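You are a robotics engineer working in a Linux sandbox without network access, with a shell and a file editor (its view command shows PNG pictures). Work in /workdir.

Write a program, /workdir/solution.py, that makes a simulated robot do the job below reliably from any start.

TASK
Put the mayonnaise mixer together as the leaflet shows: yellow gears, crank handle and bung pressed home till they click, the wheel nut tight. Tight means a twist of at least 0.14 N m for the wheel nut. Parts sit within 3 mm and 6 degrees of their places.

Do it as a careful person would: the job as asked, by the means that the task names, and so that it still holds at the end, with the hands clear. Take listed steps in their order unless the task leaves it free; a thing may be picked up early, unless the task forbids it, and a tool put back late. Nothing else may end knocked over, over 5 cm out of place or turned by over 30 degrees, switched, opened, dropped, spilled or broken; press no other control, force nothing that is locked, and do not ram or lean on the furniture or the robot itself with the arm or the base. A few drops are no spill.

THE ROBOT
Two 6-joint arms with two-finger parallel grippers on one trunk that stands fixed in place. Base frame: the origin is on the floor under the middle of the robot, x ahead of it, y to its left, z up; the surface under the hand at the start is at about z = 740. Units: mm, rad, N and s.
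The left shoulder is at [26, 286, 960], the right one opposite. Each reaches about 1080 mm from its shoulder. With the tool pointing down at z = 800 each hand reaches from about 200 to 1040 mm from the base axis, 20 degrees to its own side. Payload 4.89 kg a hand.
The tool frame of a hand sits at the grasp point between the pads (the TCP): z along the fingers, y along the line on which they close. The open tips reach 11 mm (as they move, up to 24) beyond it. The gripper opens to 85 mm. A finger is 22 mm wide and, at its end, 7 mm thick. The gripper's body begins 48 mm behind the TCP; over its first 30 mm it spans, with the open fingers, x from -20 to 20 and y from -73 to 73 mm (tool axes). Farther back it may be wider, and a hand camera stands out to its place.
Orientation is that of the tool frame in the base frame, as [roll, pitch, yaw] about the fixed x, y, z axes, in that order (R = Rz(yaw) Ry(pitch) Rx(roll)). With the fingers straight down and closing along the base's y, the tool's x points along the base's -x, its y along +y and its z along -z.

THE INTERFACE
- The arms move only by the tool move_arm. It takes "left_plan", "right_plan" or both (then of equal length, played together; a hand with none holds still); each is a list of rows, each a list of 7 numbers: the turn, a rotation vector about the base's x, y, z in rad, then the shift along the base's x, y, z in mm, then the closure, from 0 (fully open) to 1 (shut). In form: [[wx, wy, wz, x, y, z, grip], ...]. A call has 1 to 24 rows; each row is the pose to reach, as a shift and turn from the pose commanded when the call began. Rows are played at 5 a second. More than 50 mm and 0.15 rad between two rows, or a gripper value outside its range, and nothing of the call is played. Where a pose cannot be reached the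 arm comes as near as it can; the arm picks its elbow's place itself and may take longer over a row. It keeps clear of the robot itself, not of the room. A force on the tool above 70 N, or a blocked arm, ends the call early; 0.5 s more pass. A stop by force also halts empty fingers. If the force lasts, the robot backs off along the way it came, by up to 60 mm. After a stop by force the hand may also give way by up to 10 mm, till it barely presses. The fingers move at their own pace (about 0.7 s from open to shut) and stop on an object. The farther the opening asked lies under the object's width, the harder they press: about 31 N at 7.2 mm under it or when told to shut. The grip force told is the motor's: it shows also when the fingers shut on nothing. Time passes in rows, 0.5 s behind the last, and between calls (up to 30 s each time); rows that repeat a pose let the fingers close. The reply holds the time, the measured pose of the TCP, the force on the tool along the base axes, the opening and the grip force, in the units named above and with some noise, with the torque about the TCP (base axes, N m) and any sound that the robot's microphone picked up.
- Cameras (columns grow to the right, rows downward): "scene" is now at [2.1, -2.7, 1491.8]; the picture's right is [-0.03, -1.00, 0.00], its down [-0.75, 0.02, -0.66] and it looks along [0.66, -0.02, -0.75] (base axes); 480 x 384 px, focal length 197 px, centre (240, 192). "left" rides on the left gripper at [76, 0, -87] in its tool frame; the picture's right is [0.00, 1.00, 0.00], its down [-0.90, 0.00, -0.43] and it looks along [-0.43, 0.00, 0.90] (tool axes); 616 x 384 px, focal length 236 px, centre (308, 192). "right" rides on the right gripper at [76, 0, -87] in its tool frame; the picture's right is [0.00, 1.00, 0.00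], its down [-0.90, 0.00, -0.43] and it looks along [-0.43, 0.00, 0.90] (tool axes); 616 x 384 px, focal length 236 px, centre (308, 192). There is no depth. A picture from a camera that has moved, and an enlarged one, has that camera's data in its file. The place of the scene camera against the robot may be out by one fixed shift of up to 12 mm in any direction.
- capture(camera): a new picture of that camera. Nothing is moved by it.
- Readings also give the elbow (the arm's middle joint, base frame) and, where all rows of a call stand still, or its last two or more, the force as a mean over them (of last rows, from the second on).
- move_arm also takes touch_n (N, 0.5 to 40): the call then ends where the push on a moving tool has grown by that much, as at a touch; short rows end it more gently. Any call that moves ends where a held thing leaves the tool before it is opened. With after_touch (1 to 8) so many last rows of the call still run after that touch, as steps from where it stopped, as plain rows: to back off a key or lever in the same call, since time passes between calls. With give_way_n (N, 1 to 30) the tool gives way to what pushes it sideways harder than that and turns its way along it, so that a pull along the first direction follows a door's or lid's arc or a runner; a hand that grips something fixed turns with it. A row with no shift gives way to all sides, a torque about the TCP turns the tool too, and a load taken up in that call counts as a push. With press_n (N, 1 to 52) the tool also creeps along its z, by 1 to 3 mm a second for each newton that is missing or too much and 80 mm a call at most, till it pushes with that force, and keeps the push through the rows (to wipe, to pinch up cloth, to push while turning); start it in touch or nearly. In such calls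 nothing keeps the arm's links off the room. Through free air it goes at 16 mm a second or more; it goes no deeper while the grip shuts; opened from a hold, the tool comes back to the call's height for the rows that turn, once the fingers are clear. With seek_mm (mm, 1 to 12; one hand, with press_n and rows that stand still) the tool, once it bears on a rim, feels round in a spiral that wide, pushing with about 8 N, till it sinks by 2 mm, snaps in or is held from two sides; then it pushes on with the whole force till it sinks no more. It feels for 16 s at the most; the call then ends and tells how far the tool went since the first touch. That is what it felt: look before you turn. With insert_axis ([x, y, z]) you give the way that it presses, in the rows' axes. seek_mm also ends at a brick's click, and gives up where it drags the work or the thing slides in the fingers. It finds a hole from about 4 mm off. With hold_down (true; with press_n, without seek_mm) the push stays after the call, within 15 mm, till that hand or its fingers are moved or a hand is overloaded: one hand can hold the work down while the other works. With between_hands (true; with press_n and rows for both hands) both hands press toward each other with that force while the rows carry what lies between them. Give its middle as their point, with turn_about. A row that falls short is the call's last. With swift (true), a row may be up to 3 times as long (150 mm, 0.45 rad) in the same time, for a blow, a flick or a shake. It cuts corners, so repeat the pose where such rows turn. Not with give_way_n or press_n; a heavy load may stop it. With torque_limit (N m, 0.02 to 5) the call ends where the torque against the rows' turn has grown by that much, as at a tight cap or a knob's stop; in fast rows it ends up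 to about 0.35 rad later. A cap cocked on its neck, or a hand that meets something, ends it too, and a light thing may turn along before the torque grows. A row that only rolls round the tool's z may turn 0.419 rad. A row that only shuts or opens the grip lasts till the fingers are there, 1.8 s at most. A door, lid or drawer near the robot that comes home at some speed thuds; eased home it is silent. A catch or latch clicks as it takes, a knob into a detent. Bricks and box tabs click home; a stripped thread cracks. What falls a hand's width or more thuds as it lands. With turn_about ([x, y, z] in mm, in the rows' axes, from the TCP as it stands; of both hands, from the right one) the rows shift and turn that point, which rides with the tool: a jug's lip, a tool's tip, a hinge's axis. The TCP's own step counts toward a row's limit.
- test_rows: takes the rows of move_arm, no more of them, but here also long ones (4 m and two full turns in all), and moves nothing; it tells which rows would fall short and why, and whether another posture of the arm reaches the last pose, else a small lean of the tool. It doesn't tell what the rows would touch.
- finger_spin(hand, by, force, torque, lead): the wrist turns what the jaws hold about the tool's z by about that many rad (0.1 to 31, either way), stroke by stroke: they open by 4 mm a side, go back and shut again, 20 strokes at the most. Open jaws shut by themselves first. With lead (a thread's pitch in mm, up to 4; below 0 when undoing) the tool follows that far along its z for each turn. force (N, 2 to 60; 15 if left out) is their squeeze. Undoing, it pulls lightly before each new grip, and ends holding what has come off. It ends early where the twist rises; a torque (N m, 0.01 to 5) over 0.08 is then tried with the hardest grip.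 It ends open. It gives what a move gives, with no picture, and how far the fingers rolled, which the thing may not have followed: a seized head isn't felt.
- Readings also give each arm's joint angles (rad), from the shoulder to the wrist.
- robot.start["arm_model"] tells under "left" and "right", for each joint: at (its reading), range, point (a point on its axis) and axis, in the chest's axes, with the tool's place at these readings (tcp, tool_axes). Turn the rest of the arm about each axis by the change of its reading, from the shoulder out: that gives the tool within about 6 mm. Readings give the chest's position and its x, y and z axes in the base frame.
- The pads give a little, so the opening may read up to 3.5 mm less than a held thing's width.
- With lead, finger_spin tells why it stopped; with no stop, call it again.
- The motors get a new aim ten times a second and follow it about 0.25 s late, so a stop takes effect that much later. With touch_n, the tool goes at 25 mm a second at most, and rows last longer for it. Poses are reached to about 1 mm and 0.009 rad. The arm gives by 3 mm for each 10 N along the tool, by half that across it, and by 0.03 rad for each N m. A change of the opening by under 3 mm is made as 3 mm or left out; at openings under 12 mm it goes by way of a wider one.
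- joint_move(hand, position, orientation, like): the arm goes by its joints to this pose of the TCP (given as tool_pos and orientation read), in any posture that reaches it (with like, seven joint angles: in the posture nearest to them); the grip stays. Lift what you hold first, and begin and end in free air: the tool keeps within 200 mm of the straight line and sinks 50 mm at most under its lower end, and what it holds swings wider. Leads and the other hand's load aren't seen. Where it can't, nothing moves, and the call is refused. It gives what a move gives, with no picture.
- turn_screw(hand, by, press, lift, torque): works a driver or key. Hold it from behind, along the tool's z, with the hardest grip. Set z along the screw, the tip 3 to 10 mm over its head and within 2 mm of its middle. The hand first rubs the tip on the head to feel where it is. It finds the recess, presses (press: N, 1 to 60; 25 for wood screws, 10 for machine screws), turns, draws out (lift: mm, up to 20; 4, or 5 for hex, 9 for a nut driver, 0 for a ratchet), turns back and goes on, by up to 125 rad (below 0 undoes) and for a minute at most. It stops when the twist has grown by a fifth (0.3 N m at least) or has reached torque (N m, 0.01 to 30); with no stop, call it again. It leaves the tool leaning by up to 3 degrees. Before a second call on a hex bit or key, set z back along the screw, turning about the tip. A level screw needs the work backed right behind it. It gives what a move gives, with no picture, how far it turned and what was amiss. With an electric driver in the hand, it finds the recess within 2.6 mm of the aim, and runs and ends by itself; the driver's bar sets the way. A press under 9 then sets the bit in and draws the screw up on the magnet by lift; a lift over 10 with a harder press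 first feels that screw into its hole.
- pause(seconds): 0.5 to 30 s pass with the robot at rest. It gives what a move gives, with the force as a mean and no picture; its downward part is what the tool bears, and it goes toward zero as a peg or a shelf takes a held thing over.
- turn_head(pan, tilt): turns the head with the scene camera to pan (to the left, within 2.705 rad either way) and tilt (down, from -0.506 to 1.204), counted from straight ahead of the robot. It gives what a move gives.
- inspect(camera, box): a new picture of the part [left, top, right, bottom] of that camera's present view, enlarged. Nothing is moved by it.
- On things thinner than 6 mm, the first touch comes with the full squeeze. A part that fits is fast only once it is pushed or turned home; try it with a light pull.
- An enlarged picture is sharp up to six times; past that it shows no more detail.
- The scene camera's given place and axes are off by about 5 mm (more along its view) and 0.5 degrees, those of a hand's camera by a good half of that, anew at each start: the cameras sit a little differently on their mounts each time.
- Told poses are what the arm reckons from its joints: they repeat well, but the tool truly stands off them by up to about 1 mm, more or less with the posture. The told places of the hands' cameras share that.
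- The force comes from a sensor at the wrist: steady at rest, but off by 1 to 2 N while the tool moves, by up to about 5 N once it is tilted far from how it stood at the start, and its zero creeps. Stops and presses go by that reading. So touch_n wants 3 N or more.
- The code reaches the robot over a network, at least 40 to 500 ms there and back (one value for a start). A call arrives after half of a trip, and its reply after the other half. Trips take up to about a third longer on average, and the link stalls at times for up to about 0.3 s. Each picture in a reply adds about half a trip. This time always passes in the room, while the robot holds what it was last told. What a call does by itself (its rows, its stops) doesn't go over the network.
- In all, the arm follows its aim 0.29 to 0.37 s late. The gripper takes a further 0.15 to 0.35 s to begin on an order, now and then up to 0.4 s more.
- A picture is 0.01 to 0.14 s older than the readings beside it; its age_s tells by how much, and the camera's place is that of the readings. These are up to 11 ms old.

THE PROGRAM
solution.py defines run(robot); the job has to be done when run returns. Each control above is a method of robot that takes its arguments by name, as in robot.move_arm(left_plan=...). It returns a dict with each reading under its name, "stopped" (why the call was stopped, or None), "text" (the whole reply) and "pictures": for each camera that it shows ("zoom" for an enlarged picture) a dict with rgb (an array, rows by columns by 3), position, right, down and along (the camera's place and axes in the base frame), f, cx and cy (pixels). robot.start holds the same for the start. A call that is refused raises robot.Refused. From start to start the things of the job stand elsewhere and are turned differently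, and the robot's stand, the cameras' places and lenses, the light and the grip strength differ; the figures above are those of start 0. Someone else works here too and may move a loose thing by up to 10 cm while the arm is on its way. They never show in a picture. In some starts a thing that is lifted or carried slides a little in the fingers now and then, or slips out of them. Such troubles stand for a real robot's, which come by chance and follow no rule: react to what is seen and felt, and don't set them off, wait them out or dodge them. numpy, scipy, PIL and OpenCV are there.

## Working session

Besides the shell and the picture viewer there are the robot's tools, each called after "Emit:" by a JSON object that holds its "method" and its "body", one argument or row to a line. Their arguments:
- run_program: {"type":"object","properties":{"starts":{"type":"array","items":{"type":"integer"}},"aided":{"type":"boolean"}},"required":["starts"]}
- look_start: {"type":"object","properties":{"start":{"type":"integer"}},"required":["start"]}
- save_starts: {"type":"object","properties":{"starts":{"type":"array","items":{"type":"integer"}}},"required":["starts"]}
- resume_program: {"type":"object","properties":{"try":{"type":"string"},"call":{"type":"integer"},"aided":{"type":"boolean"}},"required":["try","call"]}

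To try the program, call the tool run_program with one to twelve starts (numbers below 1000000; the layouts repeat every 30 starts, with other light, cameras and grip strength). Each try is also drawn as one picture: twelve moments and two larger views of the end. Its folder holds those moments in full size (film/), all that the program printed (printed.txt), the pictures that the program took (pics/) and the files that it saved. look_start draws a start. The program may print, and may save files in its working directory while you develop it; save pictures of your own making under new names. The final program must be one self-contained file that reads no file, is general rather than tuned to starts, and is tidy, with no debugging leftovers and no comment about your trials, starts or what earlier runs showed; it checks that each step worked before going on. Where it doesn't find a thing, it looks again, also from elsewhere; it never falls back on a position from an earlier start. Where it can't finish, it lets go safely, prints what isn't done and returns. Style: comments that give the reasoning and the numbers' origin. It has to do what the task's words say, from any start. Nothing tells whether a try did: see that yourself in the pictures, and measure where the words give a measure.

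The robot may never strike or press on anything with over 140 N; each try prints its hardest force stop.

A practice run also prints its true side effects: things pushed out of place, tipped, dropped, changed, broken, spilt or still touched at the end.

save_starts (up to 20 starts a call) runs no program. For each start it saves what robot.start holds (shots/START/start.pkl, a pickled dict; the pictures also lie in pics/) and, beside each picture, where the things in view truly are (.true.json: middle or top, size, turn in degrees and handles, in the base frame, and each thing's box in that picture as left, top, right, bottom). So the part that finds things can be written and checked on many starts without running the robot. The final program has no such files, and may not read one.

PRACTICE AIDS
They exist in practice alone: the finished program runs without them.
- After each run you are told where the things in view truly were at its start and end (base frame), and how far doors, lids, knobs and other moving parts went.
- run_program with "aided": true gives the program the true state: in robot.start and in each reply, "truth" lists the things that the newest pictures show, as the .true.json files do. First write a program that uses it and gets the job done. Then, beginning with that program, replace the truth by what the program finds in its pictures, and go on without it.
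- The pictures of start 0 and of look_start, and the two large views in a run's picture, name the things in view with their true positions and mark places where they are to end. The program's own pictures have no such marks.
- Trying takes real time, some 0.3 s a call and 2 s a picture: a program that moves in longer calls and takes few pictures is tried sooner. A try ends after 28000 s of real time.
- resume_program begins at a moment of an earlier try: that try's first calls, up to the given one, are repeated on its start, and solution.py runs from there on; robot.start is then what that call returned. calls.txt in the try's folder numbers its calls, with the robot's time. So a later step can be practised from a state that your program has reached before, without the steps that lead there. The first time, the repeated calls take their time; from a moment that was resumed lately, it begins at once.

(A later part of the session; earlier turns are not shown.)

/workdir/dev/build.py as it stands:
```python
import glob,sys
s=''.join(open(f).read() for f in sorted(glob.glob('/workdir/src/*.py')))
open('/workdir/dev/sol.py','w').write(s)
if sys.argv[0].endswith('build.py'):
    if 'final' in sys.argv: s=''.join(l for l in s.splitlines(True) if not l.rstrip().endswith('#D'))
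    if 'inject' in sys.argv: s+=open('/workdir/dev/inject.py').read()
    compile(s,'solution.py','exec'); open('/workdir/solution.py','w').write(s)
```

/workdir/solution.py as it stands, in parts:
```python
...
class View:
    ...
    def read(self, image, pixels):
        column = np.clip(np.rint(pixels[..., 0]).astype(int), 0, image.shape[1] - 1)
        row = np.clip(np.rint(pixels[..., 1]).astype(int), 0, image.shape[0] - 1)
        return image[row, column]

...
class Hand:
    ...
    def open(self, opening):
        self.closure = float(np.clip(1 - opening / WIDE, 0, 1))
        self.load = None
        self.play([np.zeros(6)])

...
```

```bash
cd /workdir && cat src/f_job.py
```

```text
# ------------------------------------------------------------------ the job

LOOKOUT = 1120.0  # from this height a hand's camera sees a whole tray
LEAFLET = 850.0   # beyond this x the leaflet may stand, so no doubtful find there is followed up
SEEN = 0.3        # edges agree to 0.4 ... 0.9 with a thing that is there, and to 0.25 at most by chance
# Where a part is tried again when it meets a rim: mm along the tool's x and y, and a turn for gear teeth.
# One camera judges x worst, since a shift along its line of sight hardly shows.
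RETRIES = ((0, 0, 0), (0, 0, 0), (1.2, 0, 0), (-1.2, 0, 0), (0, 1.1, 0.07), (0, -1.1, -0.07), (2.3, 0, 0), (-2.3, 0, 0),
           (1.2, 1.2, -0.07), (-1.2, -1.2, 0.07), (1.2, -1.2, 0.14), (-1.2, 1.2, -0.14))
THREAD = 5.9  # mm, and as many turns, from where the nut rests on its post to where it is tight
MEETING = (400.0, 0.0, 1170.0)  # where one hand gives a part to the other: even an upturned wrist clears the table
TIGHT = 0.2   # N m: safely over the 0.14 asked, and too little to turn the jar on its pad


@dataclass(eq=False)
class Thing:
    kind: Kind
    pose: np.ndarray
    seated: bool = False     # whether it is part of the mixer
    held: np.ndarray = None  # its pose in the tool frame while it is gripped
    home: np.ndarray = None  # where it stood before
    fell: bool = False       # whether it may be lying

    @property
    def body(self):
        return self.kind.solids, self.pose

    @property
    def middle(self):
        return apply(self.pose, [0, 0, self.kind.size[1] / 2])

    def height_over(self, place):
        return self.pose[2, 3] - place[2, 3]


@dataclass
class Seat:
    """A part's place on its mate."""
    mate: Thing
    offset: tuple
    meshes: Thing = None  # the gear whose teeth it has to fit


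def grasp_of(kind, pose, skew):
    """The tool's pose for gripping a part that stands so."""
    return pose @ pointing_down(np.add(kind.grip, fingertip(kind.width) * UP), skew)


def ruled_out(failures):
    """Of the places where a close look has shown no such thing, those where it has done so twice."""
    return [pose for pose in failures if sum(apart(pose, other) < 8 for other in failures) > 1]


def turns_of(kind):
    """The turns that leave a part as good as unturned."""
    return [pose_of(yaw=yaw) for yaw in np.arange(0, 2 * np.pi - 0.01, kind.period or np.pi / 36)]


class Job:
    def __init__(self, robot):
        self.left, self.right = Hand(robot, "left"), Hand(robot, "right")
        self.things, self.beaters = [], []
        self.jar = self.lid = None  # the lid counts here once it is on
        self.steps = ["first beater", "second beater", "lid", "first gear", "second gear", "crank wheel",
                      "wheel nut", "crank handle", "bung", "dripper", "needle"]

    def assemble(self):
        left, right = self.left, self.right
        self.park(right)
        lid = self.find(left, LID, self.survey(left, (670, 340), enlarged=False))
        self.calibrate(left, lid)
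        views = self.survey(left, lid.pose[:2, 3] - (90, 0))
        beaters = self.beaters = [self.find(left, BEATER, views) for _ in SOCKETS]
        self.find_jar(left)
        for beater, x in zip(beaters, SOCKETS):
            self.build_in(left, beater, Seat(self.jar, (x, 0, 16)))
        self.build_in(left, lid, Seat(self.jar, (0, 0, 86)))
        self.lid = lid
        self.park(left)

        self.calibrate(right, lid)
        views = self.survey(right, (660, -290))
        # The plain parts come last, when the places of the coloured ones are ruled out.
        first, second, wheel, dripper, bung, needle, handle, nut = (
            self.find(right, kind, views) for kind in (GEAR, GEAR, WHEEL, DRIPPER, BUNG, NEEDLE, HANDLE, NUT))
        self.things += [Thing(GEAR_TRAY, pose) for _, pose in self.finds(GEAR_TRAY, views)[:1]]
        self.build_in(right, first, Seat(beaters[0], (0, 0, 87)))
        self.build_in(right, second, Seat(beaters[1], (0, 0, 87), meshes=first))
        self.build_in(right, wheel, Seat(lid, (POST, 0, 16), meshes=second))
        self.build_in(right, nut, Seat(lid, (POST, 0, 37.7 + THREAD)))
        self.build_in(right, handle, Seat(wheel, (PIN, 0, 12)))
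        self.build_in(right, bung, Seat(lid, (*BUNG_HOLE, 4)))
        self.build_in(right, dripper, Seat(lid, (*DRIPPER_HOLE, 2)))
        self.build_in(right, needle, Seat(dripper, (0, 0, 8)))
        self.park(right)

    def build_in(self, hand, thing, seat):
        log(self.steps[0].upper())  #D
        for _ in range(4):
            try:
                holder = self.pick(hand, thing, seat)
                self.set_in(holder, thing, seat)
                thing.seated = self.finish(holder, thing)
            except Slipped:  # it is looked for first where it fell, which may be its seat
                log("  SLIPPED", thing.pose[:3, 3])  #D
                place = self.seat_pose(thing.kind, seat)
                below = pose_of([*thing.middle[:2], thing.kind.floor], yaw_of(thing.pose))
                thing.pose, thing.fell = place if apart(below, place) < 10 else below, True
            self.park(self.other(hand))
            if thing.seated:
                self.steps.pop(0)
                return
        raise Trouble(f"the {thing.kind.name} would not stay in its place")

    def other(self, hand):
        return self.left if hand is self.right else self.right

    def put_down(self, hand):
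        """Sets what the hand holds down at its home, which may lie a tray's floor lower than thought."""
        thing = hand.load
        self.travel(hand, thing.home @ inverse(thing.held))
        hand.steer(thing.held[:3, 3], thing.home[:3, 3], (35, 25))
        hand.feel_down(thing.height_over(thing.home) + 8)
        hand.open(hand.opening + 10)

    def withdraw(self):
        """Puts back what a hand still holds, and takes both hands out of the way."""
        for hand in (self.left, self.right):
            if hand.load:
                self.put_down(hand)
            self.park(hand)

    # -------------------------------------------------------------- keeping clear

    def bodies(self, but=()):
        return [thing.body for thing in self.things if thing not in but]

    def clear_height(self, hand):
        """The TCP's height at which the fingers and their load pass over everything."""
        tops = [thing.pose[2, 3] + thing.kind.size[1] for thing in self.things if thing is not hand.load]
        hanging = max(hand.load.held[2, 3] if hand.load else 0, fingertip(hand.opening))
        return max(tops + [TRAY + BEATER.size[1]]) + 35 + hanging

    def rise_clear(self, hand):
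        if self.clear_height(hand) > hand.pose[2, 3] + 3:
            hand.rise(self.clear_height(hand) - hand.pose[2, 3])

    def travel(self, hand, goal):
        hand.travel(goal, self.clear_height(hand))

    def park(self, hand):
        place = pointing_down([520, -400 * hand.inward, LOOKOUT])
        if not np.allclose(hand.pose, place, atol=[0.02, 0.02, 0.02, 3]):
            self.travel(hand, place)

    def room(self, thing, tools, opening):
        """For each of the tool's poses at the thing, how near other things come to the hand."""
        points = edges_from(tools[0][:3, 3] + 900 * UP, self.bodies(but=[thing]), 2.5)[0]
        return np.array([min(block.distance(local).min() for block in [*gripper(opening), WRIST])
                         for local in (apply(inverse(tool), points) for tool in tools)])

    def awkwardness(self, thing, tools, opening, barred=()):
        """For each of the tool's poses at the thing: how far it is short of 7 mm of room, how far the wrist is
        turned, and how near it is to the barred headings, at which a grip has failed."""
        headings = np.array([heading_of(tool) for tool in tools])
        return (np.maximum(0, 7 - self.room(thing, tools, opening)) ** 2
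                + 2 * headings ** 2 + 1000 * (np.abs(headings) > MOST_HEADING)
                + sum(30 * np.maximum(0, 1 - np.abs(wrap(headings - failed))) for failed in barred))

    # -------------------------------------------------------------- looking for things

    def survey(self, hand, centre, enlarged=True):
        """Views of the table round the centre, as (view, middle, span): a whole one, then six enlarged."""
        centre = np.clip(centre, (520, -480), (700, 480))
        self.travel(hand, pointing_down([centre[0] - 60, centre[1], LOOKOUT]))
        hand.open(WIDE)
        middles = [centre + shift for shift in itertools.product((-130, 0, 130), (-100, 100))] if enlarged else []
        return [(hand.look(), centre, 220)] + [(hand.look(np.array([*m, TRAY + 25]), 170), m, 130) for m in middles]

    def finds(self, kind, views, but=None, wrong=()):
        """The likely places of this kind in the views, other than those that are taken or known to be wrong."""
        taken = [(thing.pose[:2, 3], 0.7 * (thing.kind.size[0] + kind.size[0])) for thing in self.things
                 if thing is not but and GEAR_TRAY not in (kind, thing.kind)]
        taken += [(pose[:2, 3], 8) for pose in wrong]
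        found = [find for view, middle, span in (views[:1] if kind.large else views[1:])
                 for find in search(view, kind, middle, span, taken, self.bodies(but=[but]))]
        log("  finds", kind.name, [(round(m, 2), p[:2, 3].round()) for m, p in distinct(found)[:3]])  #D
        return [(merit, pose) for merit, pose in distinct(found)
                if merit > (kind.least + 0.12 if pose[0, 3] < LEAFLET else kind.sure)]

    def seek(self, hand, kind, views, but=None, wrong=()):
        """The best place of this kind in the views and, while that is doubtful, in new ones from round about."""
        centre, found = views[0][1], self.finds(kind, views, but, wrong)
        for shift in ((70, -60), (-70, 60), (0, 180), (0, -180)):
            if found and found[0][0] > kind.sure:
                break
            views = self.survey(hand, centre + shift, enlarged=not kind.large)
            found = distinct(found + self.finds(kind, views, but, wrong))
        if not found:
            raise Trouble(f"the {kind.name} is nowhere to be seen standing")
        return found[0][1]

    def find(self, hand, kind, views):
        self.things.append(Thing(kind, self.seek(hand, kind, views)))
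        return self.things[-1]

    def find_again(self, hand, thing, wrong=()):
        views = self.survey(hand, thing.pose[:2, 3], enlarged=not thing.kind.large)
        thing.pose = self.seek(hand, thing.kind, views, thing, wrong)

    def confirm(self, hand, thing, tool):
        """Looks at the thing from this pose of the tool; tells whether it stands about where it was thought to."""
        self.travel(hand, tool)
        hand.move(tool)
        view = hand.look(thing.middle, 60 + 1.4 * max(thing.kind.size))
        pose, score = standing(view, thing.kind, thing.pose, 10, self.bodies(but=[thing]))
        log("  confirm", thing.kind.name, round(score, 2), (pose - thing.pose)[:3, 3], round(np.degrees(yaw_of(pose)), 1), np.sort(EVIDENCE[0])[-2:] if thing.kind.period > 2 and EVIDENCE else "")  #D
        if score >= thing.kind.least:
            thing.pose = pose
        return score >= thing.kind.least

    def find_jar(self, hand):
        jar = self.jar = self.find(hand, JAR, self.survey(hand, (660, 0), enlarged=False))
        jar.seated, wrong = True, []
        for heading in (0, -0.8, 0.8, 0):
            if self.confirm(hand, jar, pointing_down([*jar.pose[:2, 3], 980], heading) @ pose_of([-50, 0, 0])):
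                return
            wrong.append(jar.pose)
            self.find_again(hand, jar, ruled_out(wrong))
        raise Trouble("the jar can't be made out")

    def calibrate(self, hand, thing):
        """Finds how the hand's camera truly sits, from five views of a large thing with the wrist turned about."""
        for _ in range(3):
            hand.open(WIDE)
            views = []
            for heading, height in ((1.57, 120), (1.57, 210), (0, 160), (-1.57, 210), (-1.57, 120)):
                self.travel(hand, pointing_down(thing.middle + height * UP, heading) @ pose_of([-25, 0, 0]))
                views.append(hand.look(thing.middle, 170))
            mount, move, misfit = true_mount(views, [thing.body], thing.pose, self.bodies(but=[thing]))
            log("calib", hand.side, mount[:3, 3], 1000 * turn_between(np.eye(4), mount), (move @ thing.pose - thing.pose)[:2, 3], round(misfit, 2))  #D
            if misfit < 0.5:  # views of a thing that stood still agree to 0.2 or 0.3 mm
                hand.mount = mount
                self.carry_along(thing, move)
                return
            if thing.seated:
                self.find_mixer(hand)
            else:
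                self.find_again(hand, thing)
        raise Trouble(f"the {hand.side} camera's views of the {thing.kind.name} don't agree")

    def carry_along(self, thing, move):
        """Takes note that the thing has moved, and with it all that is built together with it."""
        for other in self.things:
            if other is thing or (thing.seated and other.seated):
                other.pose = move @ other.pose

    def fit_mixer(self, view, reach, shift=(0, 0, 0)):
        """The mixer's move, within reach of the shift, that agrees best with the view, and how well it does.

        Once the lid is on, the jar is left out: little of it shows, and it is the lid's holes that count.
        """
        shown = [thing for thing in self.things if thing.seated and not (self.lid and thing is self.jar)]
        start = pose_of(shift)
        move, score = locate([view], moved(start, [thing.body for thing in shown]), start @ (self.lid or self.jar).pose,
                             (reach, reach, 0, 0, 0, reach / 70), self.bodies(but=shown))
        log("  mixer", round(score, 2), (move @ start @ (self.lid or self.jar).pose - (self.lid or self.jar).pose)[:2, 3], round(np.degrees(yaw_of(move)), 2))  #D
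        return move @ start, score

    def find_mixer(self, hand):
        """Looks for the mixer from higher up and from either side, as far as someone may have moved it."""
        finds, middle = [], (self.lid or self.jar).middle
        for aside in (0, 130, -130):
            self.travel(hand, pointing_down([middle[0], middle[1] + aside, 1060]))
            view = hand.look(middle, 330)
            finds += [self.fit_mixer(view, 25, shift) for shift in spots(*[(-80, -40, 0, 40, 80)] * 2, [0])]
        move, score = max(finds, key=lambda find: find[1])
        if score < SEEN:
            raise Trouble("the mixer is nowhere to be seen")
        self.carry_along(self.jar, move)

    # -------------------------------------------------------------- picking up

    def best_skew(self, thing, seat, barred):
        """The gripper's turn against the part that has most room, both where it stands and where it goes."""
        kind = thing.kind
        skews = np.arange(-36, 36) * np.pi / 36
        skews = skews[np.abs(wrap(skews, np.pi)) <= kind.skew + 1e-6]
< truncated lines 291-458 >
...p[:3, 3], (30, 0)):  # the tips may meet the floor
            log("  BUMPED", hand.pose[2, 3] - grasp[2, 3])  #D
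            if hand.pose[2, 3] > grasp[2, 3] + 3:
                return False
            hand.shift(1.5 * UP)
        hand.open(0)
        log("  foot", hand.opening, hand.pose[:3, 3], round(heading_of(hand.pose), 2))  #D
        if abs(hand.opening - width) > 4 or hand.opening < 1:
            hand.open(width + 14)
            return False
        thing.home = thing.pose
        hand.hold(thing)
        hand.rise(30)
        return True

    def lay_clear(self, hand, thing):
        """Lays the held part down again on the hand's side of the table, where there is most room."""
        holders = [(other.kind.holder, other.home) for other in self.things if other.kind.holder and other.seated]
        taken = edges_from(thing.middle + 900 * UP, self.bodies() + holders, 2.5)[0]
        places = spots(np.arange(520, 761, 30), -hand.inward * np.arange(190, 431, 30), [0])
        place = max(places, key=lambda place: np.linalg.norm((taken - place)[:, :2], axis=1).min())
        log("  lay clear", place)  #D
        thing.home = shifted(thing.home, [*(place - thing.middle)[:2], 0])
        self.put_down(hand)
        thing.fell = True  # it may not stay as it was laid

    def hand_over(self, giver, thing, seat):
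        """Holds the part upright in the air, for the other hand to take it from above; gives that hand."""
        taker = self.other(giver)
        if not self.lid and taker is self.right:  # its camera hasn't been needed so far
            self.park(giver)
            self.calibrate(taker, self.jar)
            self.park(taker)
        # The part's top has to point inward, square to the arm, for the swing to set it upright.
        place = pointing_down([470, -170 * giver.inward, 960])
        self.travel(giver, place)
        heading = giver.inward * (giver.joints[0] - np.copysign(np.pi / 2, thing.held[0, 2]))
        giver.move(pointing_down(place[:3, 3], heading))
        start, posture, tilt = giver.pose, giver.joints, tilt_of(thing.pose)
        giver.swing(start, posture, 0, tilt)
        swung = giver.pose
        try:
            if tilt > 2:  # it has swung up out of the other's reach
                giver.shift(MEETING - thing.pose[:3, 3])
            self.take_from(giver, thing, seat)
            return taker
        finally:
            self.park(taker)
            if tilt > 2:
                giver.move(swung)
            giver.swing(start, posture, tilt, 0)
            self.park(giver)

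    def take_from(self, giver, thing, seat):
        taker, lay_at, barred = self.other(giver), thing.home[:2, 3], []
        self.things.append(Thing(Kind("hand", [*gripper(giver.opening), WRIST], {}, 0, 0, (0, 0)), giver.pose))
        try:
            for _ in range(3):
                taker.open(WIDE)
                if self.measure(taker, thing, [thing.pose], 0.1, SEEN):
                    taker.open(thing.kind.width + 18)
                    if self.grip(taker, thing, self.best_skew(thing, seat, barred)):
                        thing.home = pose_of([*lay_at, TRAY], yaw_of(thing.pose))
                        giver.open(min(giver.opening + 20, WIDE))
                        taker.rise(60)
                        return
                barred.append(heading_of(taker.pose))
                self.rise_clear(taker)
            raise Trouble(f"the {thing.kind.name} could not be passed from hand to hand")
        finally:
            self.things.pop()

    # -------------------------------------------------------------- setting in

    def seat_pose(self, kind, seat):
        """Where the part belongs: square to the jar as in the leaflet, but with its teeth in its neighbour's gaps."""
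        square = yaw_of((self.lid or self.jar).pose)
        place, yaw = apply(seat.mate.pose, seat.offset), square
        if seat.meshes:
            # As many pitches as the neighbour is turned on from facing this part with a gap, this one turns back.
            yaw -= wrap((yaw_of(seat.meshes.pose) - square) / GEAR_PITCH - 0.5, 1.0) * kind.likeness
            place[:2] += 0.4 * unit(place[:2] - seat.meshes.pose[:2, 3])  # the play goes to the teeth's favour
        if kind is LID:  # the shafts may lean in their sockets; meet them halfway
            place[:2] += 0.5 * (np.mean([beater.pose[:2, 3] for beater in self.beaters], axis=0)
                                - apply(self.jar.pose, [np.mean(SOCKETS), 0, 0])[:2])
        return pose_of(place, yaw)

    def goal_for(self, thing, seat, heading=None):
        """The part's pose in its seat, turned so that the gripper has most room there, or nearest to the heading."""
        place, kind = self.seat_pose(thing.kind, seat), thing.kind
        places = [place @ again for again in turns_of(kind)]
        tools = [place @ inverse(thing.held) for place in places]
        if heading is None:
            return places[self.awkwardness(thing, tools, kind.width + 10).argmin()]
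        return places[np.argmin([abs(heading_of(tool) - heading) for tool in tools])]

    def sight_seat(self, hand, seat):
        """Looks at the seat past the held part, from straight over it: there the arm errs as it will further down."""
        thing = hand.load
        for _ in range(3):
            place = self.goal_for(thing, seat)
            tool = shifted(place @ inverse(thing.held), (thing.kind.entry + 55) * UP)
            if thing.kind is LID:  # it would hide the jar
                tool = shifted(tool, 110 * self.jar.pose[:3, 1])
            self.travel(hand, tool)
            view = hand.look(place[:3, 3] + 15 * UP, 120 if self.lid else 150)
            move, score = self.fit_mixer(view, 7)
            if score > SEEN:
                self.carry_along(self.jar, move)
                for other in self.beaters if thing.kind is LID else filter(None, (seat.mate, seat.meshes)):
                    self.refine(view, other)
                return
            self.find_mixer(hand)
        raise Trouble("the mixer can't be made out")

    def refine(self, view, thing):
        """Finds where a built-in part has settled within its play, and how it has turned."""
        spin, others = 0.01 if thing.kind.large else thing.kind.likeness / 2, self.bodies(but=[thing])
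        move, score = locate([view], [thing.body], thing.pose, (1, 1, 0, 0, 0, spin), others)
        log("  refine", thing.kind.name, round(score, 2), (move @ thing.pose - thing.pose)[:2, 3], round(np.degrees(yaw_of(move)), 1))  #D
        if score > SEEN:
            thing.pose = move @ thing.pose
            if thing.kind is WHEEL:
                thing.pose = truest_turn(view, WHEEL, thing.pose, others)
                log("  wheel turn", round(np.degrees(yaw_of(thing.pose)), 1), EVIDENCE[0][0], EVIDENCE[0][1:].max())  #D

    def line_up(self, hand, seat):
        """Brings the part upright over its seat and looks that neither it nor the mixer has shifted; gives its goal."""
        thing, kind = hand.load, hand.load.kind
        for _ in range(4):
            place = self.goal_for(thing, seat, heading_of(hand.pose))
            hand.move(shifted(place @ inverse(thing.held), max(thing.height_over(place), kind.entry + 15) * UP))
            hand.steer(thing.held[:3, 3], place[:3, 3], [kind.entry + 12])
            view = hand.look_at_grip(kind)
            steady = self.check_grip(hand, view)
            move, score = self.fit_mixer(view, 3)
            if score > SEEN and apart(move @ place, place) > 1.5:
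                self.sight_seat(hand, seat)
            elif steady:
                break
        return self.goal_for(thing, seat, heading_of(hand.pose))

    def set_in(self, hand, thing, seat):
        """Sets the held part into its seat; where it meets a rim, it is lifted and tried a little aside."""
        kind = thing.kind
        for attempt, (*aside, twist) in enumerate(RETRIES):
            if attempt % 4 < 2:
                self.sight_seat(hand, seat)
            place = self.line_up(hand, seat)
            if seat.meshes and twist:
                hand.shift(np.zeros(3), twist * UP)
            aim = place[:3, 3] + hand.pose[:3, :2] @ aside
            hand.clicked = False
            if hand.steer(thing.held[:3, 3], aim, kind.entry + np.array([7, 4, 2])):
                log("  aim", aside, "miss", hand.pose[:3, :2].T @ (apply(hand.pose, thing.held[:3, 3]) - aim), "tilt", round(np.degrees(tilt_of(hand.pose @ thing.held)), 2), "heading", round(heading_of(hand.pose), 2))  #D
                hand.feel_down(thing.height_over(place) + 4)
            log("  touch", kind.name, round(thing.height_over(place), 1), hand.reply[hand.side + "_wrist_force"])  #D
            if self.push_home(hand, place):
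                hand.load, thing.pose = None, place
                return
            log("  MISS")  #D
            hand.rise(max(5.0, kind.entry + 15 - thing.height_over(place)))
        raise Trouble(f"the {kind.name} would not go into its place")

    @staticmethod
    def push_home(hand, place):
        """Pushes a part that has entered its mate down to its seat; tells whether it is there.

        The click fits take 12 to 20 N; the others only rub. Heights are good to 1 mm, after a slide to
        3 mm. Only the lid, the nut and the click fits can catch that near their seats.
        """
        thing = hand.load
        kind, height = thing.kind, thing.height_over(place)
        if height < -2.5:  # it has gone down beside its mate
            return False
        if height < max(kind.entry - 3, kind.snug):  # else it stands on a rim
            for more in (0, 3, 6, 9):
                if hand.clicked if kind.snug else height < 1.2:
                    break
                hand.press((24 if height < kind.snug else 10) + more)
                before, height = height, thing.height_over(place)
                log("  press", more, round(height, 1), hand.clicked, hand.reply[hand.side + "_wrist_force"])  #D
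                if height < -3.5 or height > max(3.0, before - 1):  # it slides in the fingers, or is stuck
                    break
        return hand.clicked or height < (1.6 if kind.snug or kind in (LID, NUT) else 4.5)

    # -------------------------------------------------------------- making fast

    def finish(self, hand, thing):
        """Makes fast the part that was set in, and lets it go; tells whether it then sits in its place."""
        kind = thing.kind
        if kind is NUT and not self.tighten(hand, thing):
            return False
        hand.open(kind.width + 10)
        hand.rise(70)
        if kind.snug and not hand.clicked:
            self.press_on_top(hand, thing)
        if not self.in_place(hand, thing):
            return False
        if kind.snug and not hand.clicked:
            raise Trouble(f"the {kind.name} did not click")
        return True

    @staticmethod
    def tighten(hand, nut):
        """Runs the nut down its thread; tells whether it came tight at the thread's end."""
        start, rolled = hand.pose[:3, 3], 0.0
        for _ in range(5):  # enough for the thread and half as much again
            if rolled:  # the fingers creep up with each stroke; to keep their bite they go down ahead of the nut
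                hand.open(NUT.width + 10)
                hand.shift(start - min(THREAD + 1, rolled / (2 * np.pi) + 2) * UP - hand.pose[:3, 3], touch_n=6)
            rolled += hand.spin(13, TIGHT)
            if hand.stopped and "twist" in hand.stopped:
                if rolled > 2 * np.pi * (THREAD - 2):
                    nut.pose = shifted(nut.pose, -THREAD * UP)
                    return True
                log("  JAM", rolled)  #D
                hand.spin(-rolled - 1, 2 * TIGHT)  # it jams, so it went on askew: off with it, to be set on anew
                hand.feel_down(6)
                break
        else:
            if hand.stopped:
                raise Trouble(f"the wheel nut would not come tight: {hand.stopped}")
        log("  NOTTIGHT", rolled)  #D
        hand.open(NUT.width + 10)
        return False

    @staticmethod
    def press_on_top(hand, thing):
        """Clicks a part home with the shut fingertips, where the grip was too weak for it."""
        log("  NOCLICK")  #D
        top = apply(thing.pose, [0, 0, thing.kind.size[1]])
        hand.open(0)
        hand.steer([0, 0, fingertip(0)], top, thing.kind.entry + np.array([12, 4]))
        hand.feel_down(thing.kind.entry + 8)
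        for force in (28, 38):
            if not hand.clicked and hand.pose[2, 3] - fingertip(0) > top[2] - 3.5:  # else it isn't there
                hand.press(force)
                log("  top press", force, hand.pose[2, 3] - fingertip(0) - top[2], hand.clicked)  #D
        hand.rise(60)
        hand.open(thing.kind.width + 10)

    def in_place(self, hand, thing):
        """Looks whether the part sits where it belongs, from up to three sides.

        If it doesn't but is seen near there, it is given the place where it stands instead.
        """
        kind, heading = thing.kind, heading_of(hand.pose)
        spin, sights = 0.05 if kind.large else kind.likeness / 2, []
        for aside in (0, 1, -1):
            if aside:
                self.travel(hand, pointing_down(thing.middle + 100 * UP, np.clip(heading, -1, 1) + aside))
            view = hand.look(thing.middle, 130)
            move, score = self.fit_mixer(view, 6)
            if score > SEEN:
                self.carry_along(self.jar, move)
                thing.pose = move @ thing.pose
            move, score = locate([view], [thing.body], thing.pose, (1.2, 1.2, 8, 0.08, 0.08, spin),
                                 self.bodies(but=[thing]))
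            pose = move @ thing.pose
            log("  result", kind.name, round(score, 2), (pose - thing.pose)[:3, 3], "tilt", round(np.degrees(tilt_of(pose)), 1), "yaw", round(np.degrees(yaw_of(move)), 1), "t", hand.reply["time_s"])  #D
            # One view tells the height to 2.5 mm; the touch has told it better, so this looks for gross faults.
            if score > SEEN and np.linalg.norm((pose - thing.pose)[:3, 3]) < 4.5 and tilt_of(pose) < 0.1:
                self.refine(view, thing)
                return True
            sights.append((score, pose))
        log("  NOTINPLACE")  #D
        score, pose = max(sights, key=lambda sight: sight[0])
        if score > kind.least:
            thing.pose = pose_of(pose[:3, 3], yaw_of(pose))
        return False


def run(robot):
    job = Job(robot)
    JOB[:] = [job]  #D
    try:
        job.assemble()
    except (Trouble, Slipped, robot.Refused) as trouble:
        print(f"Stopped: {trouble}. Not done: {', '.join(job.steps) or 'taking the hands away'}.")
        try:
            job.withdraw()
        except (Trouble, Slipped, robot.Refused) as trouble:
            print(f"The hands could not be taken away: {trouble}.")
    finally:  #D
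        save_views()  #D
```

```bash
cd /workdir && sed -n 286,462p src/f_job.py
```

```text
    def best_skew(self, thing, seat, barred):
        """The gripper's turn against the part that has most room, both where it stands and where it goes."""
        kind = thing.kind
        skews = np.arange(-36, 36) * np.pi / 36
        skews = skews[np.abs(wrap(skews, np.pi)) <= kind.skew + 1e-6]
        grasps = [grasp_of(kind, thing.pose, skew) for skew in skews]
        costs = self.awkwardness(thing, grasps, kind.width + 18, barred)
        if kind.period > 1:  # with a finer period the part goes in at whatever heading is best there
            place = self.seat_pose(kind, seat)
            costs += np.min([self.awkwardness(thing, [grasp_of(kind, place @ again, skew) for skew in skews],
                                              kind.width + 10) for again in turns_of(kind)], axis=0)
        return skews[costs.argmin()]

    def pick(self, hand, thing, seat):
        """Grips the part and lifts it; gives the hand that holds it. A further try is made from another side."""
        kind, failures = thing.kind, []
        for _ in range(10):
            self.rise_clear(hand)
            hand.open(kind.width + 18)
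            barred = [heading for pose, heading in failures if apart(pose, thing.pose) < 6]
            skew = self.best_skew(thing, seat, barred)
            grasp = grasp_of(kind, thing.pose, skew)
            if not self.confirm(hand, thing, shifted(grasp, 90 * UP)):
                if thing.fell and kind.name in FALLS:
                    return self.retrieve(hand, thing, seat)
                failures.append((thing.pose, heading_of(grasp)))
                self.find_again(hand, thing, ruled_out([pose for pose, _ in failures]))
                continue
            skew = self.best_skew(thing, seat, barred)
            if abs(heading_of(grasp_of(kind, thing.pose, skew)) - heading_of(grasp)) > 0.5:
                continue
            stood = thing.pose
            if self.lift(hand, thing, skew, barred):
                return hand
            failures.append((stood, heading_of(hand.pose)))
            if thing.fell:  # one view can't tell whether it now stands in the tray or on the table
                self.measure(hand, thing, [thing.pose], 0.1, kind.least)
        raise Trouble(f"the {kind.name} could not be gripped")

    def lift(self, hand, thing, skew, barred):
        """Grips a standing part and lifts it; tells whether it did.

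        The wheel's pin leaves the fingers only one way to its hub. Where that way is blocked or has
        failed twice, the wheel is taken by its rim instead, and set down in the open for the next try.
        """
        kind = thing.kind
        grasp = grasp_of(kind, thing.pose, skew)
        log("  room", self.room(thing, [grasp], kind.width + 18))  #D
        if kind is WHEEL and (len(barred) > 1 or self.room(thing, [grasp], kind.width + 18)[0] < 2):
            if self.grip_foot(hand, thing, 2, FALLS[kind.name].width, barred):
                self.lay_clear(hand, thing)
        elif self.grip(hand, thing, skew):
            hand.rise(30)
        return hand.load is thing

    def grip(self, hand, thing, skew):
        """Comes down round the part and shuts the fingers; tells whether they hold it."""
        kind, others = thing.kind, self.bodies(but=[thing])
        grasp = grasp_of(kind, thing.pose, skew)
        hand.move(shifted(grasp, (hand.pose[2, 3] - grasp[2, 3]) * UP))
        if not hand.steer(np.zeros(3), grasp[:3, 3], (12, 0)):
            log("  BUMPED", hand.pose[2, 3] - grasp[2, 3])  #D
            return False
        # Someone may have moved it while the hand came down. Its turn showed better from higher up.
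        pose, score = standing(hand.look_at_grip(kind), kind, thing.pose, 2.5, others, turn_known=True)
        log("  pre", round(score, 2), (pose - thing.pose)[:2, 3], round(np.degrees(yaw_of(pose)), 1), "heading", round(heading_of(hand.pose), 2), "off", (inverse(hand.pose) @ grasp_of(kind, pose, skew))[:3, 3])  #D
        if score < kind.least or apart(pose, thing.pose) > 2.5 or abs(yaw_of(inverse(thing.pose) @ pose)) > 0.25:
            return False
        thing.pose = thing.home = pose
        miss = grasp_of(kind, pose, skew)[:3, 3] - hand.pose[:3, 3]
        if np.linalg.norm(miss) > 1:
            hand.shift(miss, touch_n=6)
        hand.open(0)
        if abs(hand.opening - kind.width) > 4:
            log("  WIDTH", hand.opening)  #D
            hand.open(kind.width + 18)
            return False
        # The jaws centre it, but it still stands on its foot: so its height is known.
        move, score = locate([hand.look_at_grip(kind)], [thing.body], hand.pads,
                             (1.5, 2.5, 0.2, 0.02, 0.02, 0.1 * bool(kind.period)), [*others, (kind.holder, pose)])
        thing.pose = move @ pose
        hand.hold(thing)
        log("  gripped", round(score, 2), hand.opening, thing.held[:3, 3], hand.reply[hand.side + "_grip_force"])  #D
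        return True

    def check_grip(self, hand, view):
        """Measures anew how the part sits in the fingers; tells whether it sits as it did.

        The pads let it slide down and along them, tilt between them and, where it is round, roll.
        For a small part a fit that is that free is less exact, so it only counts where it agrees clearly better.
        """
        thing = hand.load
        roll, others = 0.03 if thing.kind.large else min(thing.kind.likeness / 2, 0.25), self.bodies(but=[thing])
        slide = max(14, thing.kind.size[1] / 4.5)
        firm, firm_score = locate([view], [thing.body], hand.pads, (1, 1, 0.2, 0.02, 0.01, min(roll, 0.03)), others)
        free, free_score = locate([view], [thing.body], hand.pads, (6, 1, slide, 0.02, 0.22, roll), others)
        slid = free_score > firm_score + (-0.02 if thing.kind.large else 0.08)
        log("  grip", round(firm_score, 2), round(free_score, 2), *[np.concatenate([(inverse(hand.pose) @ m @ thing.pose - thing.held)[:3, 3], np.degrees(hand.pose[:3, :3].T @ turn_between(np.eye(4), m))]) for m in (firm, free)], "SLID" * (free_score > firm_score + 0.08))  #D
        if max(firm_score, free_score) < SEEN:
            return False
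        before, thing.pose = thing.pose, (free if slid else firm) @ thing.pose
        thing.held = inverse(hand.pose) @ thing.pose
        return not slid or (np.linalg.norm((thing.pose - before)[:3, 3]) < 1.5
                            and np.linalg.norm(turn_between(before, thing.pose)) < 0.01)

    # -------------------------------------------------------------- parts that have fallen

    def retrieve(self, hand, thing, seat):
        """Picks up a part however it lies; gives the hand that then holds it in the usual way."""
        if thing.kind.holder:
            thing.kind = replace(thing.kind, holder=())
        kind, fall, barred = thing.kind, FALLS[thing.kind.name], []
        for _ in range(5):
            self.find_fallen(hand, thing)
            if tilt_of(thing.pose) < 0.6:
                hand.open(kind.width + 18)
                if self.lift(hand, thing, self.best_skew(thing, seat, barred), barred):
                    return hand
            elif self.grip_foot(hand, thing, fall.reach, fall.width, barred):
                return self.hand_over(hand, thing, seat)
            barred.append(heading_of(hand.pose))
            # With no room at its foot, a lying part is first moved by its top.
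            if 0.6 < tilt_of(thing.pose) < 2 and self.grip_foot(hand, thing, kind.grip[2] + 22, kind.width):
                self.lay_clear(hand, thing)
                barred = []
            self.rise_clear(hand)
        raise Trouble(f"the fallen {kind.name} could not be gripped")

    def find_fallen(self, hand, thing):
        kind = thing.kind
        reversal = pose_of([0, 0, kind.size[1]], axes=turn([0, np.pi, 0]))  # from afar its two ends look much alike
        for shift in ((0, 0), (0, -250), (0, 250)):
            views = self.survey(hand, thing.middle[:2] + shift)
            finds = [(merit - apart(pose, thing.pose) / 1000, pose)  # most come to rest within a hand's width
                     for tilt in FALLS[kind.name].tilts for merit, pose in self.finds(lying(kind, tilt), views, thing)]
            for _, place in distinct(finds)[:3]:
                near = [place] + [pose for _, pose in finds if 0 < apart(pose, place) < kind.size[1] + 10]
                # So free a fit agrees to nearly 0.4 with a tray's rim.
                if self.measure(hand, thing, near + [place @ reversal], 0.35, max(kind.least, 0.4)):
                    return
        raise Trouble(f"the fallen {kind.name} is nowhere to be seen")

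    def measure(self, hand, thing, guesses, lean, least):
        """Looks from two sides how the part lies; tells whether it is near one of the guessed poses."""
        kind, views = thing.kind, []
        middle = apply(guesses[0], [0, 0, kind.size[1] / 2])
        for heading in (-0.8, 0.8):
            tool = pointing_down(middle + 115 * UP, heading)
            self.travel(hand, tool)
            hand.move(tool, touch_n=8)
            views.append(hand.look(middle, 60 + 1.4 * max(kind.size)))
        fits = [freely(views, kind, guess @ pose_of(yaw=roll), lean, self.bodies(but=[thing]))
                for guess in guesses for roll in np.arange(0, kind.likeness + 0.01, 0.55)]  # it may have rolled
        pose, score = max(fits, key=lambda fit: fit[1])
        log("  measure", kind.name, [(round(s, 2), round(np.degrees(tilt_of(p)))) for p, s in fits], apply(pose, [0, 0, kind.size[1] / 2]), middle)  #D
        if score >= least:
            thing.pose = pose
        return score >= least

    def grip_foot(self, hand, thing, reach, width, barred=()):
        """Grips a part from above, however it lies, with the pads reaching so far from its foot,
        and lifts it; tells whether they hold it."""
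        axis = thing.pose[:3, 2]
        level = np.hypot(*axis[:2])
        # Across a level axis the pads reach 11 mm to either side, and they must end well below it.
        tips = apply(thing.pose, [0, 0, reach - 11 * level])
        tips[2] -= level * np.clip(tips[2] - TRAY - 1.5, 4, 8)
        headings = wrap(np.arctan2(axis[1], axis[0]) + np.arange(0, 2 * np.pi, np.pi if level > 0.2 else np.pi / 18))
        grasps = [pointing_down(tips + fingertip(width) * UP, heading) for heading in headings]
        grasp = grasps[self.awkwardness(thing, grasps, width + 14, barred).argmin()]
        self.travel(hand, grasp)
        hand.open(width + 14)
        if not hand.steer(np.zeros(3), grasp[:3, 3], (30, 0)):  # the tips may meet the floor
            log("  BUMPED", hand.pose[2, 3] - grasp[2, 3])  #D
            if hand.pose[2, 3] > grasp[2, 3] + 3:
                return False
            hand.shift(1.5 * UP)
```

```bash
cd /workdir && cat src/e_hand.py; cat dev/inject.py; cat dev/ev.sh
```

```text
# ------------------------------------------------------------------ the hands

DOWN = pose_of(axes=np.diag([-1.0, 1.0, -1.0]))
WIDE = 85.0
WRIST_LENGTH = 242.0  # from the TCP back to the axis of joint 6, by the arm's model
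MOST_HEADING = 2.3  # the wrist turns 3.05 rad either way, and the arm's own swing takes up to 0.7 of that


class Trouble(Exception):
    """The job can't go on."""


class Slipped(Exception):
    """What a hand held has left its fingers."""


def pointing_down(position, heading=0.0):
    """A tool pose; at heading 0 the fingers close along y and the camera is on the robot's side."""
    return pose_of(position, heading) @ DOWN


def heading_of(tool):
    return yaw_of(tool @ DOWN)


class Hand:
    """One arm with its gripper and camera."""

    def __init__(self, robot, side):
        self.robot, self.side = robot, side
        self.inward = 1 if side == "right" else -1  # the sign of y toward the other arm, its mirror image
        self.mount, self.cast = np.eye(4), (0, 0)  # the camera's true place against its told one, and its colour cast
        self.clicked = False
        self.load, self.load_width = None, 0.0  # the thing in its fingers
        self.take(robot.start)
        self.closure = float(np.clip(1 - self.opening / WIDE, 0, 1))
        self.lens = View(robot.start["pictures"][side], self.mount, self.pose, self.opening)
        self.lens_place = inverse(self.pose) @ self.lens.told

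    def take(self, reply):
        self.pose = pose_of(reply[self.side + "_tool_pos"],
                            axes=Rotation.from_euler("xyz", reply[self.side + "_orientation"]).as_matrix())
        self.opening, self.joints = reply[self.side + "_width"], list(reply[self.side + "_joint angles"])
        self.stopped = reply["stopped"]
        self.clicked |= "snap" in reply["text"]
        self.reply = reply  #D
        if (self.stopped and "force on the tool changed" not in self.stopped) or "heard" in reply["text"]: log("    !", self.side, (self.stopped or "")[:170], [x for x in reply["text"].split("\n") if "heard" in x], self.pose[:3, 3], self.opening, "t", reply["time_s"])  #D
        if self.load:
            self.load.pose = self.pose @ self.load.held
            # Empty fingers shut; on a part that merely slides they close only a little.
            if self.opening < self.load_width / 3 or "left the tool" in (self.stopped or ""):
                self.load = None
                raise Slipped("a part slipped out of the fingers")

    def play(self, steps, **options):
        """Plays steps (turn, shift); tells whether they ran to their end."""
        rows = [[*map(float, step), self.closure] for step in steps]
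        self.take(self.robot.move_arm(**{self.side + "_plan": rows}, **options))
        return not self.stopped

    def shift(self, way, twist=(0, 0, 0), pace=40.0, **options):
        """Goes this far, at `pace` mm a row, and comes to rest; tells whether it got there."""
        whole = np.concatenate([twist, way])
        count = int(max(1, np.ceil(np.linalg.norm(way) / pace), np.ceil(np.linalg.norm(twist) / 0.13)))
        for done in range(0, count, 23):
            steps = [whole * (k + 1) / count for k in range(min(23, count - done))]
            if not self.play(steps + steps[-1:], **options):
                return False
        return True

    def move(self, goal, **options):
        return self.shift(goal[:3, 3] - self.pose[:3, 3], turn_between(self.pose, goal), **options)

    def rise(self, way):
        """Straight up: gently out of whatever it is in, then briskly."""
        self.shift(min(way, 25) * UP, pace=8)
        if way > 25:
            self.shift((way - 25) * UP)

    def travel(self, goal, height):
        """Up to that height at least, across, and over the goal; the wrist turns by way of heading 0."""
        if self.pose[2, 3] < height - 3:
            self.shift((height - self.pose[2, 3]) * UP)
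        legs = [shifted(goal, max(0.0, height - goal[2, 3]) * UP)]
        start, end = heading_of(self.pose), heading_of(goal)
        if abs(end - start) > 2.5:
            legs.insert(0, pointing_down((self.pose[:3, 3] + legs[0][:3, 3]) / 2, (start + end) / 2))
        for leg in legs:
            if not self.move(leg) and not self.move(leg, pace=20, touch_n=10):
                raise Trouble(f"the {self.side} arm was stopped on its way: {self.stopped}")

    def swing(self, start, posture, begin, end):
        """Turns joint 6 alone, which swings the tool inward and up; the angles count from that pose and posture.

        It goes in thirds, since the robot refuses a way that strays far from straight, and it never
        halts with that joint within 0.08 rad of zero, where joints 5 and 7 line up.
        """
        axis = self.inward * pose_of(yaw=self.inward * posture[0])[:3, 0]
        wrist = pose_of(apply(start, [0, 0, -WRIST_LENGTH]))
        for bend in posture[5] - np.linspace(begin, end, 4)[1:]:
            bend = float(np.copysign(max(abs(bend), 0.08), bend))
            goal = moves_in(wrist, [0, 0, 0, *((posture[5] - bend) * axis)]) @ start
            self.take(self.robot.joint_move(
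                hand=self.side, position=goal[:3, 3].tolist(), like=[*posture[:5], bend, posture[6]],
                orientation=Rotation.from_matrix(goal[:3, :3]).as_euler("xyz").tolist()))
            log("  swing", self.side, self.pose[:3, 3], self.pose[:3, 2], self.pose[:3, 0], np.array(self.joints), self.reply[self.side + "_elbow"], self.reply["time_s"])  #D
            if self.stopped:
                raise Trouble(f"the {self.side} arm was stopped on its way: {self.stopped}")

    def steer(self, point, goal, heights):
        """Brings a point of the tool frame down to these heights over the goal in turn; tells whether it met nothing.

        The joints have about 0.5 mm of slack. Mending the miss only while going down keeps that
        slack on one side, and mending it in part keeps the tool from swinging to and fro.
        """
        for height in heights:
            miss = goal + height * UP - apply(self.pose, point)
            if np.hypot(*miss[:2]) < 1.5:
                miss[:2] *= 0.7
            if not self.shift(miss, pace=5, touch_n=6):
                return False
        return True

    def feel_down(self, way):
        """Down till it touches, by this much at most. The first 6 mm, where a rim may be met, are the
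        slowest, since a stop takes a quarter of a second."""
        if self.shift(-6 * UP, pace=1.5, touch_n=4) and way > 6:
            self.shift((6 - way) * UP, pace=3, touch_n=4)

    def open(self, opening):
        self.closure = float(np.clip(1 - opening / WIDE, 0, 1))
        self.load = None
        self.play([np.zeros(6)])

    def hold(self, thing):
        """Takes note that the thing, as it is now, goes with the hand."""
        self.load, self.load_width, thing.held = thing, self.opening, inverse(self.pose) @ thing.pose

    def press(self, force):
        """Pushes along the fingers for about two seconds."""
        self.play([np.zeros(6)] * 12, press_n=force)

    def spin(self, angle, torque):
        """Turns what is between the fingers along a thread of 1 mm; gives how far they rolled."""
        self.load = None
        reply = self.robot.finger_spin(hand=self.side, by=angle, force=20, torque=torque, lead=float(np.sign(angle)))
        self.take(reply)
        log("  spin", self.pose[:3, 3], round(heading_of(self.pose), 2), reply["fingers rolled"], self.opening, reply[self.side + "_wrist_torque"])  #D
        return abs(reply["fingers rolled"])

    def look(self, point=None, size=0.0):
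        """The camera's view, or an enlarged one that is `size` mm high at the point."""
        if point is None:
            reply = self.robot.capture(camera=self.side)
        else:
            self.lens.camera = self.pose @ self.lens_place @ self.mount
            whole = np.array(self.lens.blind.shape[::-1])
            half = whole / 2 * np.clip(size * self.lens.scale(point) / whole[1], 1 / 6, 1)
            middle = np.clip(self.lens.project(point), half, whole - half)
            box = [round(float(edge)) for edge in (*(middle - half), *(middle + half))]
            reply = self.robot.inspect(camera=self.side, box=box)
        self.clicked |= "snap" in reply["text"]
        picture = reply["pictures"][self.side if point is None else "zoom"]
        view = View(picture, self.mount, self.pose, self.opening, self.cast)
        if point is None:
            view.cast = self.cast = view.cast_on_fingers(self.opening)
            log("  cast", self.side, self.cast)  #D
        keep_view(view, picture, self)  #D
        if "heard" in reply["text"]: log("    ! look", reply["text"][-80:])  #D
        return view

    def look_at_grip(self, kind):
        below = fingertip(kind.width) + kind.grip[2] - kind.size[1] / 2
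        return self.look(apply(self.pose, [0, 0, below]), 55 + max(kind.size[0], 0.45 * kind.size[1]))

    @property
    def pads(self):
        """The frame between the ends of the pads, where a part can pivot."""
        return self.pose @ pose_of([0, 0, fingertip(self.opening) - 8])


# ---------------------------------------------------------------- a part is put among others (practice only)
STATE = {"done": set()}
_pick = Job.pick
def pick(job, hand, thing, seat):
    if "rng" not in STATE:
        STATE["rng"] = np.random.default_rng(int(abs(job.left.robot.start["left_tool_pos"][0] * 1000)))
    rng, kind = STATE["rng"], thing.kind
    if kind in (WHEEL, NUT) and kind.name not in STATE["done"]:
        STATE["done"].add(kind.name)
        old = thing.pose
        tray = [t for t in job.things if t.kind is GEAR_TRAY][0]
        job.rise_clear(hand); hand.open(WIDE)
        job.confirm(hand, thing, shifted(grasp_of(kind, thing.pose, np.pi / 2 + (np.pi if abs(heading_of(grasp_of(kind, thing.pose, np.pi / 2))) > 2 else 0)), 90 * UP))
        old = thing.pose
        width = FALLS[kind.name].width
        for n in range(3000):
            a, d = rng.uniform(0, 6.28), rng.uniform(50, 100)
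            p = pose_of(old[:3, 3] + [d * np.cos(a), d * np.sin(a), 0], yaw_of(old) + rng.uniform(-.3, .3))
            l = apply(inverse(tray.pose), p[:3, 3])
            if abs(l[0]) > 118 - kind.size[0] - 8 or abs(l[1]) > 163 - kind.size[0] - 8: continue
            if any(apart(p, t.pose) < kind.size[0] + t.kind.size[0] + 9 for t in job.things if t not in (tray, thing) and not t.seated): continue
            sk = np.arange(-18, 18) * np.pi / 18
            if kind is WHEEL:
                us = [grasp_of(kind, p, s) for s in (-.35, 0, .35, np.pi - .35, np.pi, np.pi + .35)]
                if job.room(thing, [t for t in us if abs(heading_of(t)) < MOST_HEADING], 40).max() > (1 if n < 1500 else 4): continue
            elif min(apart(p, t.pose) - t.kind.size[0] for t in job.things if t.kind in (DRIPPER, NEEDLE)) > 30 + n / 100: continue
            hs = sk[np.abs(sk) < 1.9]
            ro = job.room(thing, [pointing_down(p[:3, 3] + (2 + fingertip(width)) * UP, h) for h in hs], width + 12)
            if ro.max() < 2.5: continue
            h = hs[ro.argmax()]
            break
        log("  INJECT move", kind.name, old[:2, 3], p[:2, 3], n, ro.max(), h)
        g = pointing_down(old[:3, 3] + (2 + fingertip(width)) * UP, h - (yaw_of(p) - yaw_of(old)))
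        job.travel(hand, g); hand.open(width + 14); hand.steer(np.zeros(3), g[:3, 3], (30, 0)); hand.open(0)
        log("   opening", hand.opening)
        hand.hold(thing); hand.rise(30); thing.home = p
        job.put_down(hand); job.rise_clear(hand)
        thing.pose = old
    return _pick(job, hand, thing, seat)
Job.pick = pick
#!/bin/bash
for d in /workdir/runs/$1_start*; do grep -v '^    #' $d/log.txt | awk -v d=${d##*start} '/^[A-Z]/{step=$0} /MISS|SLID|NOCLICK|NOTINPLACE|NOTTIGHT|SLIPPED|BUMPED|WIDTH|    ! /{ if ($0 !~ /heard: snap|twist at the wrist/) print d, step ":" $0} /^  (pre|confirm) /{ for(i=2;i<=NF;i++) if ($i ~ /^-?[0-9]/) {if ($i<0.33) print d, step ":" $0; break} }' | cut -c1-190; done
```

```bash
cd /workdir && python dev/build.py inject && python -c "import ast;ast.parse(open('solution.py').read())" && wc -l solution.py
```

```text
1697 solution.py
```

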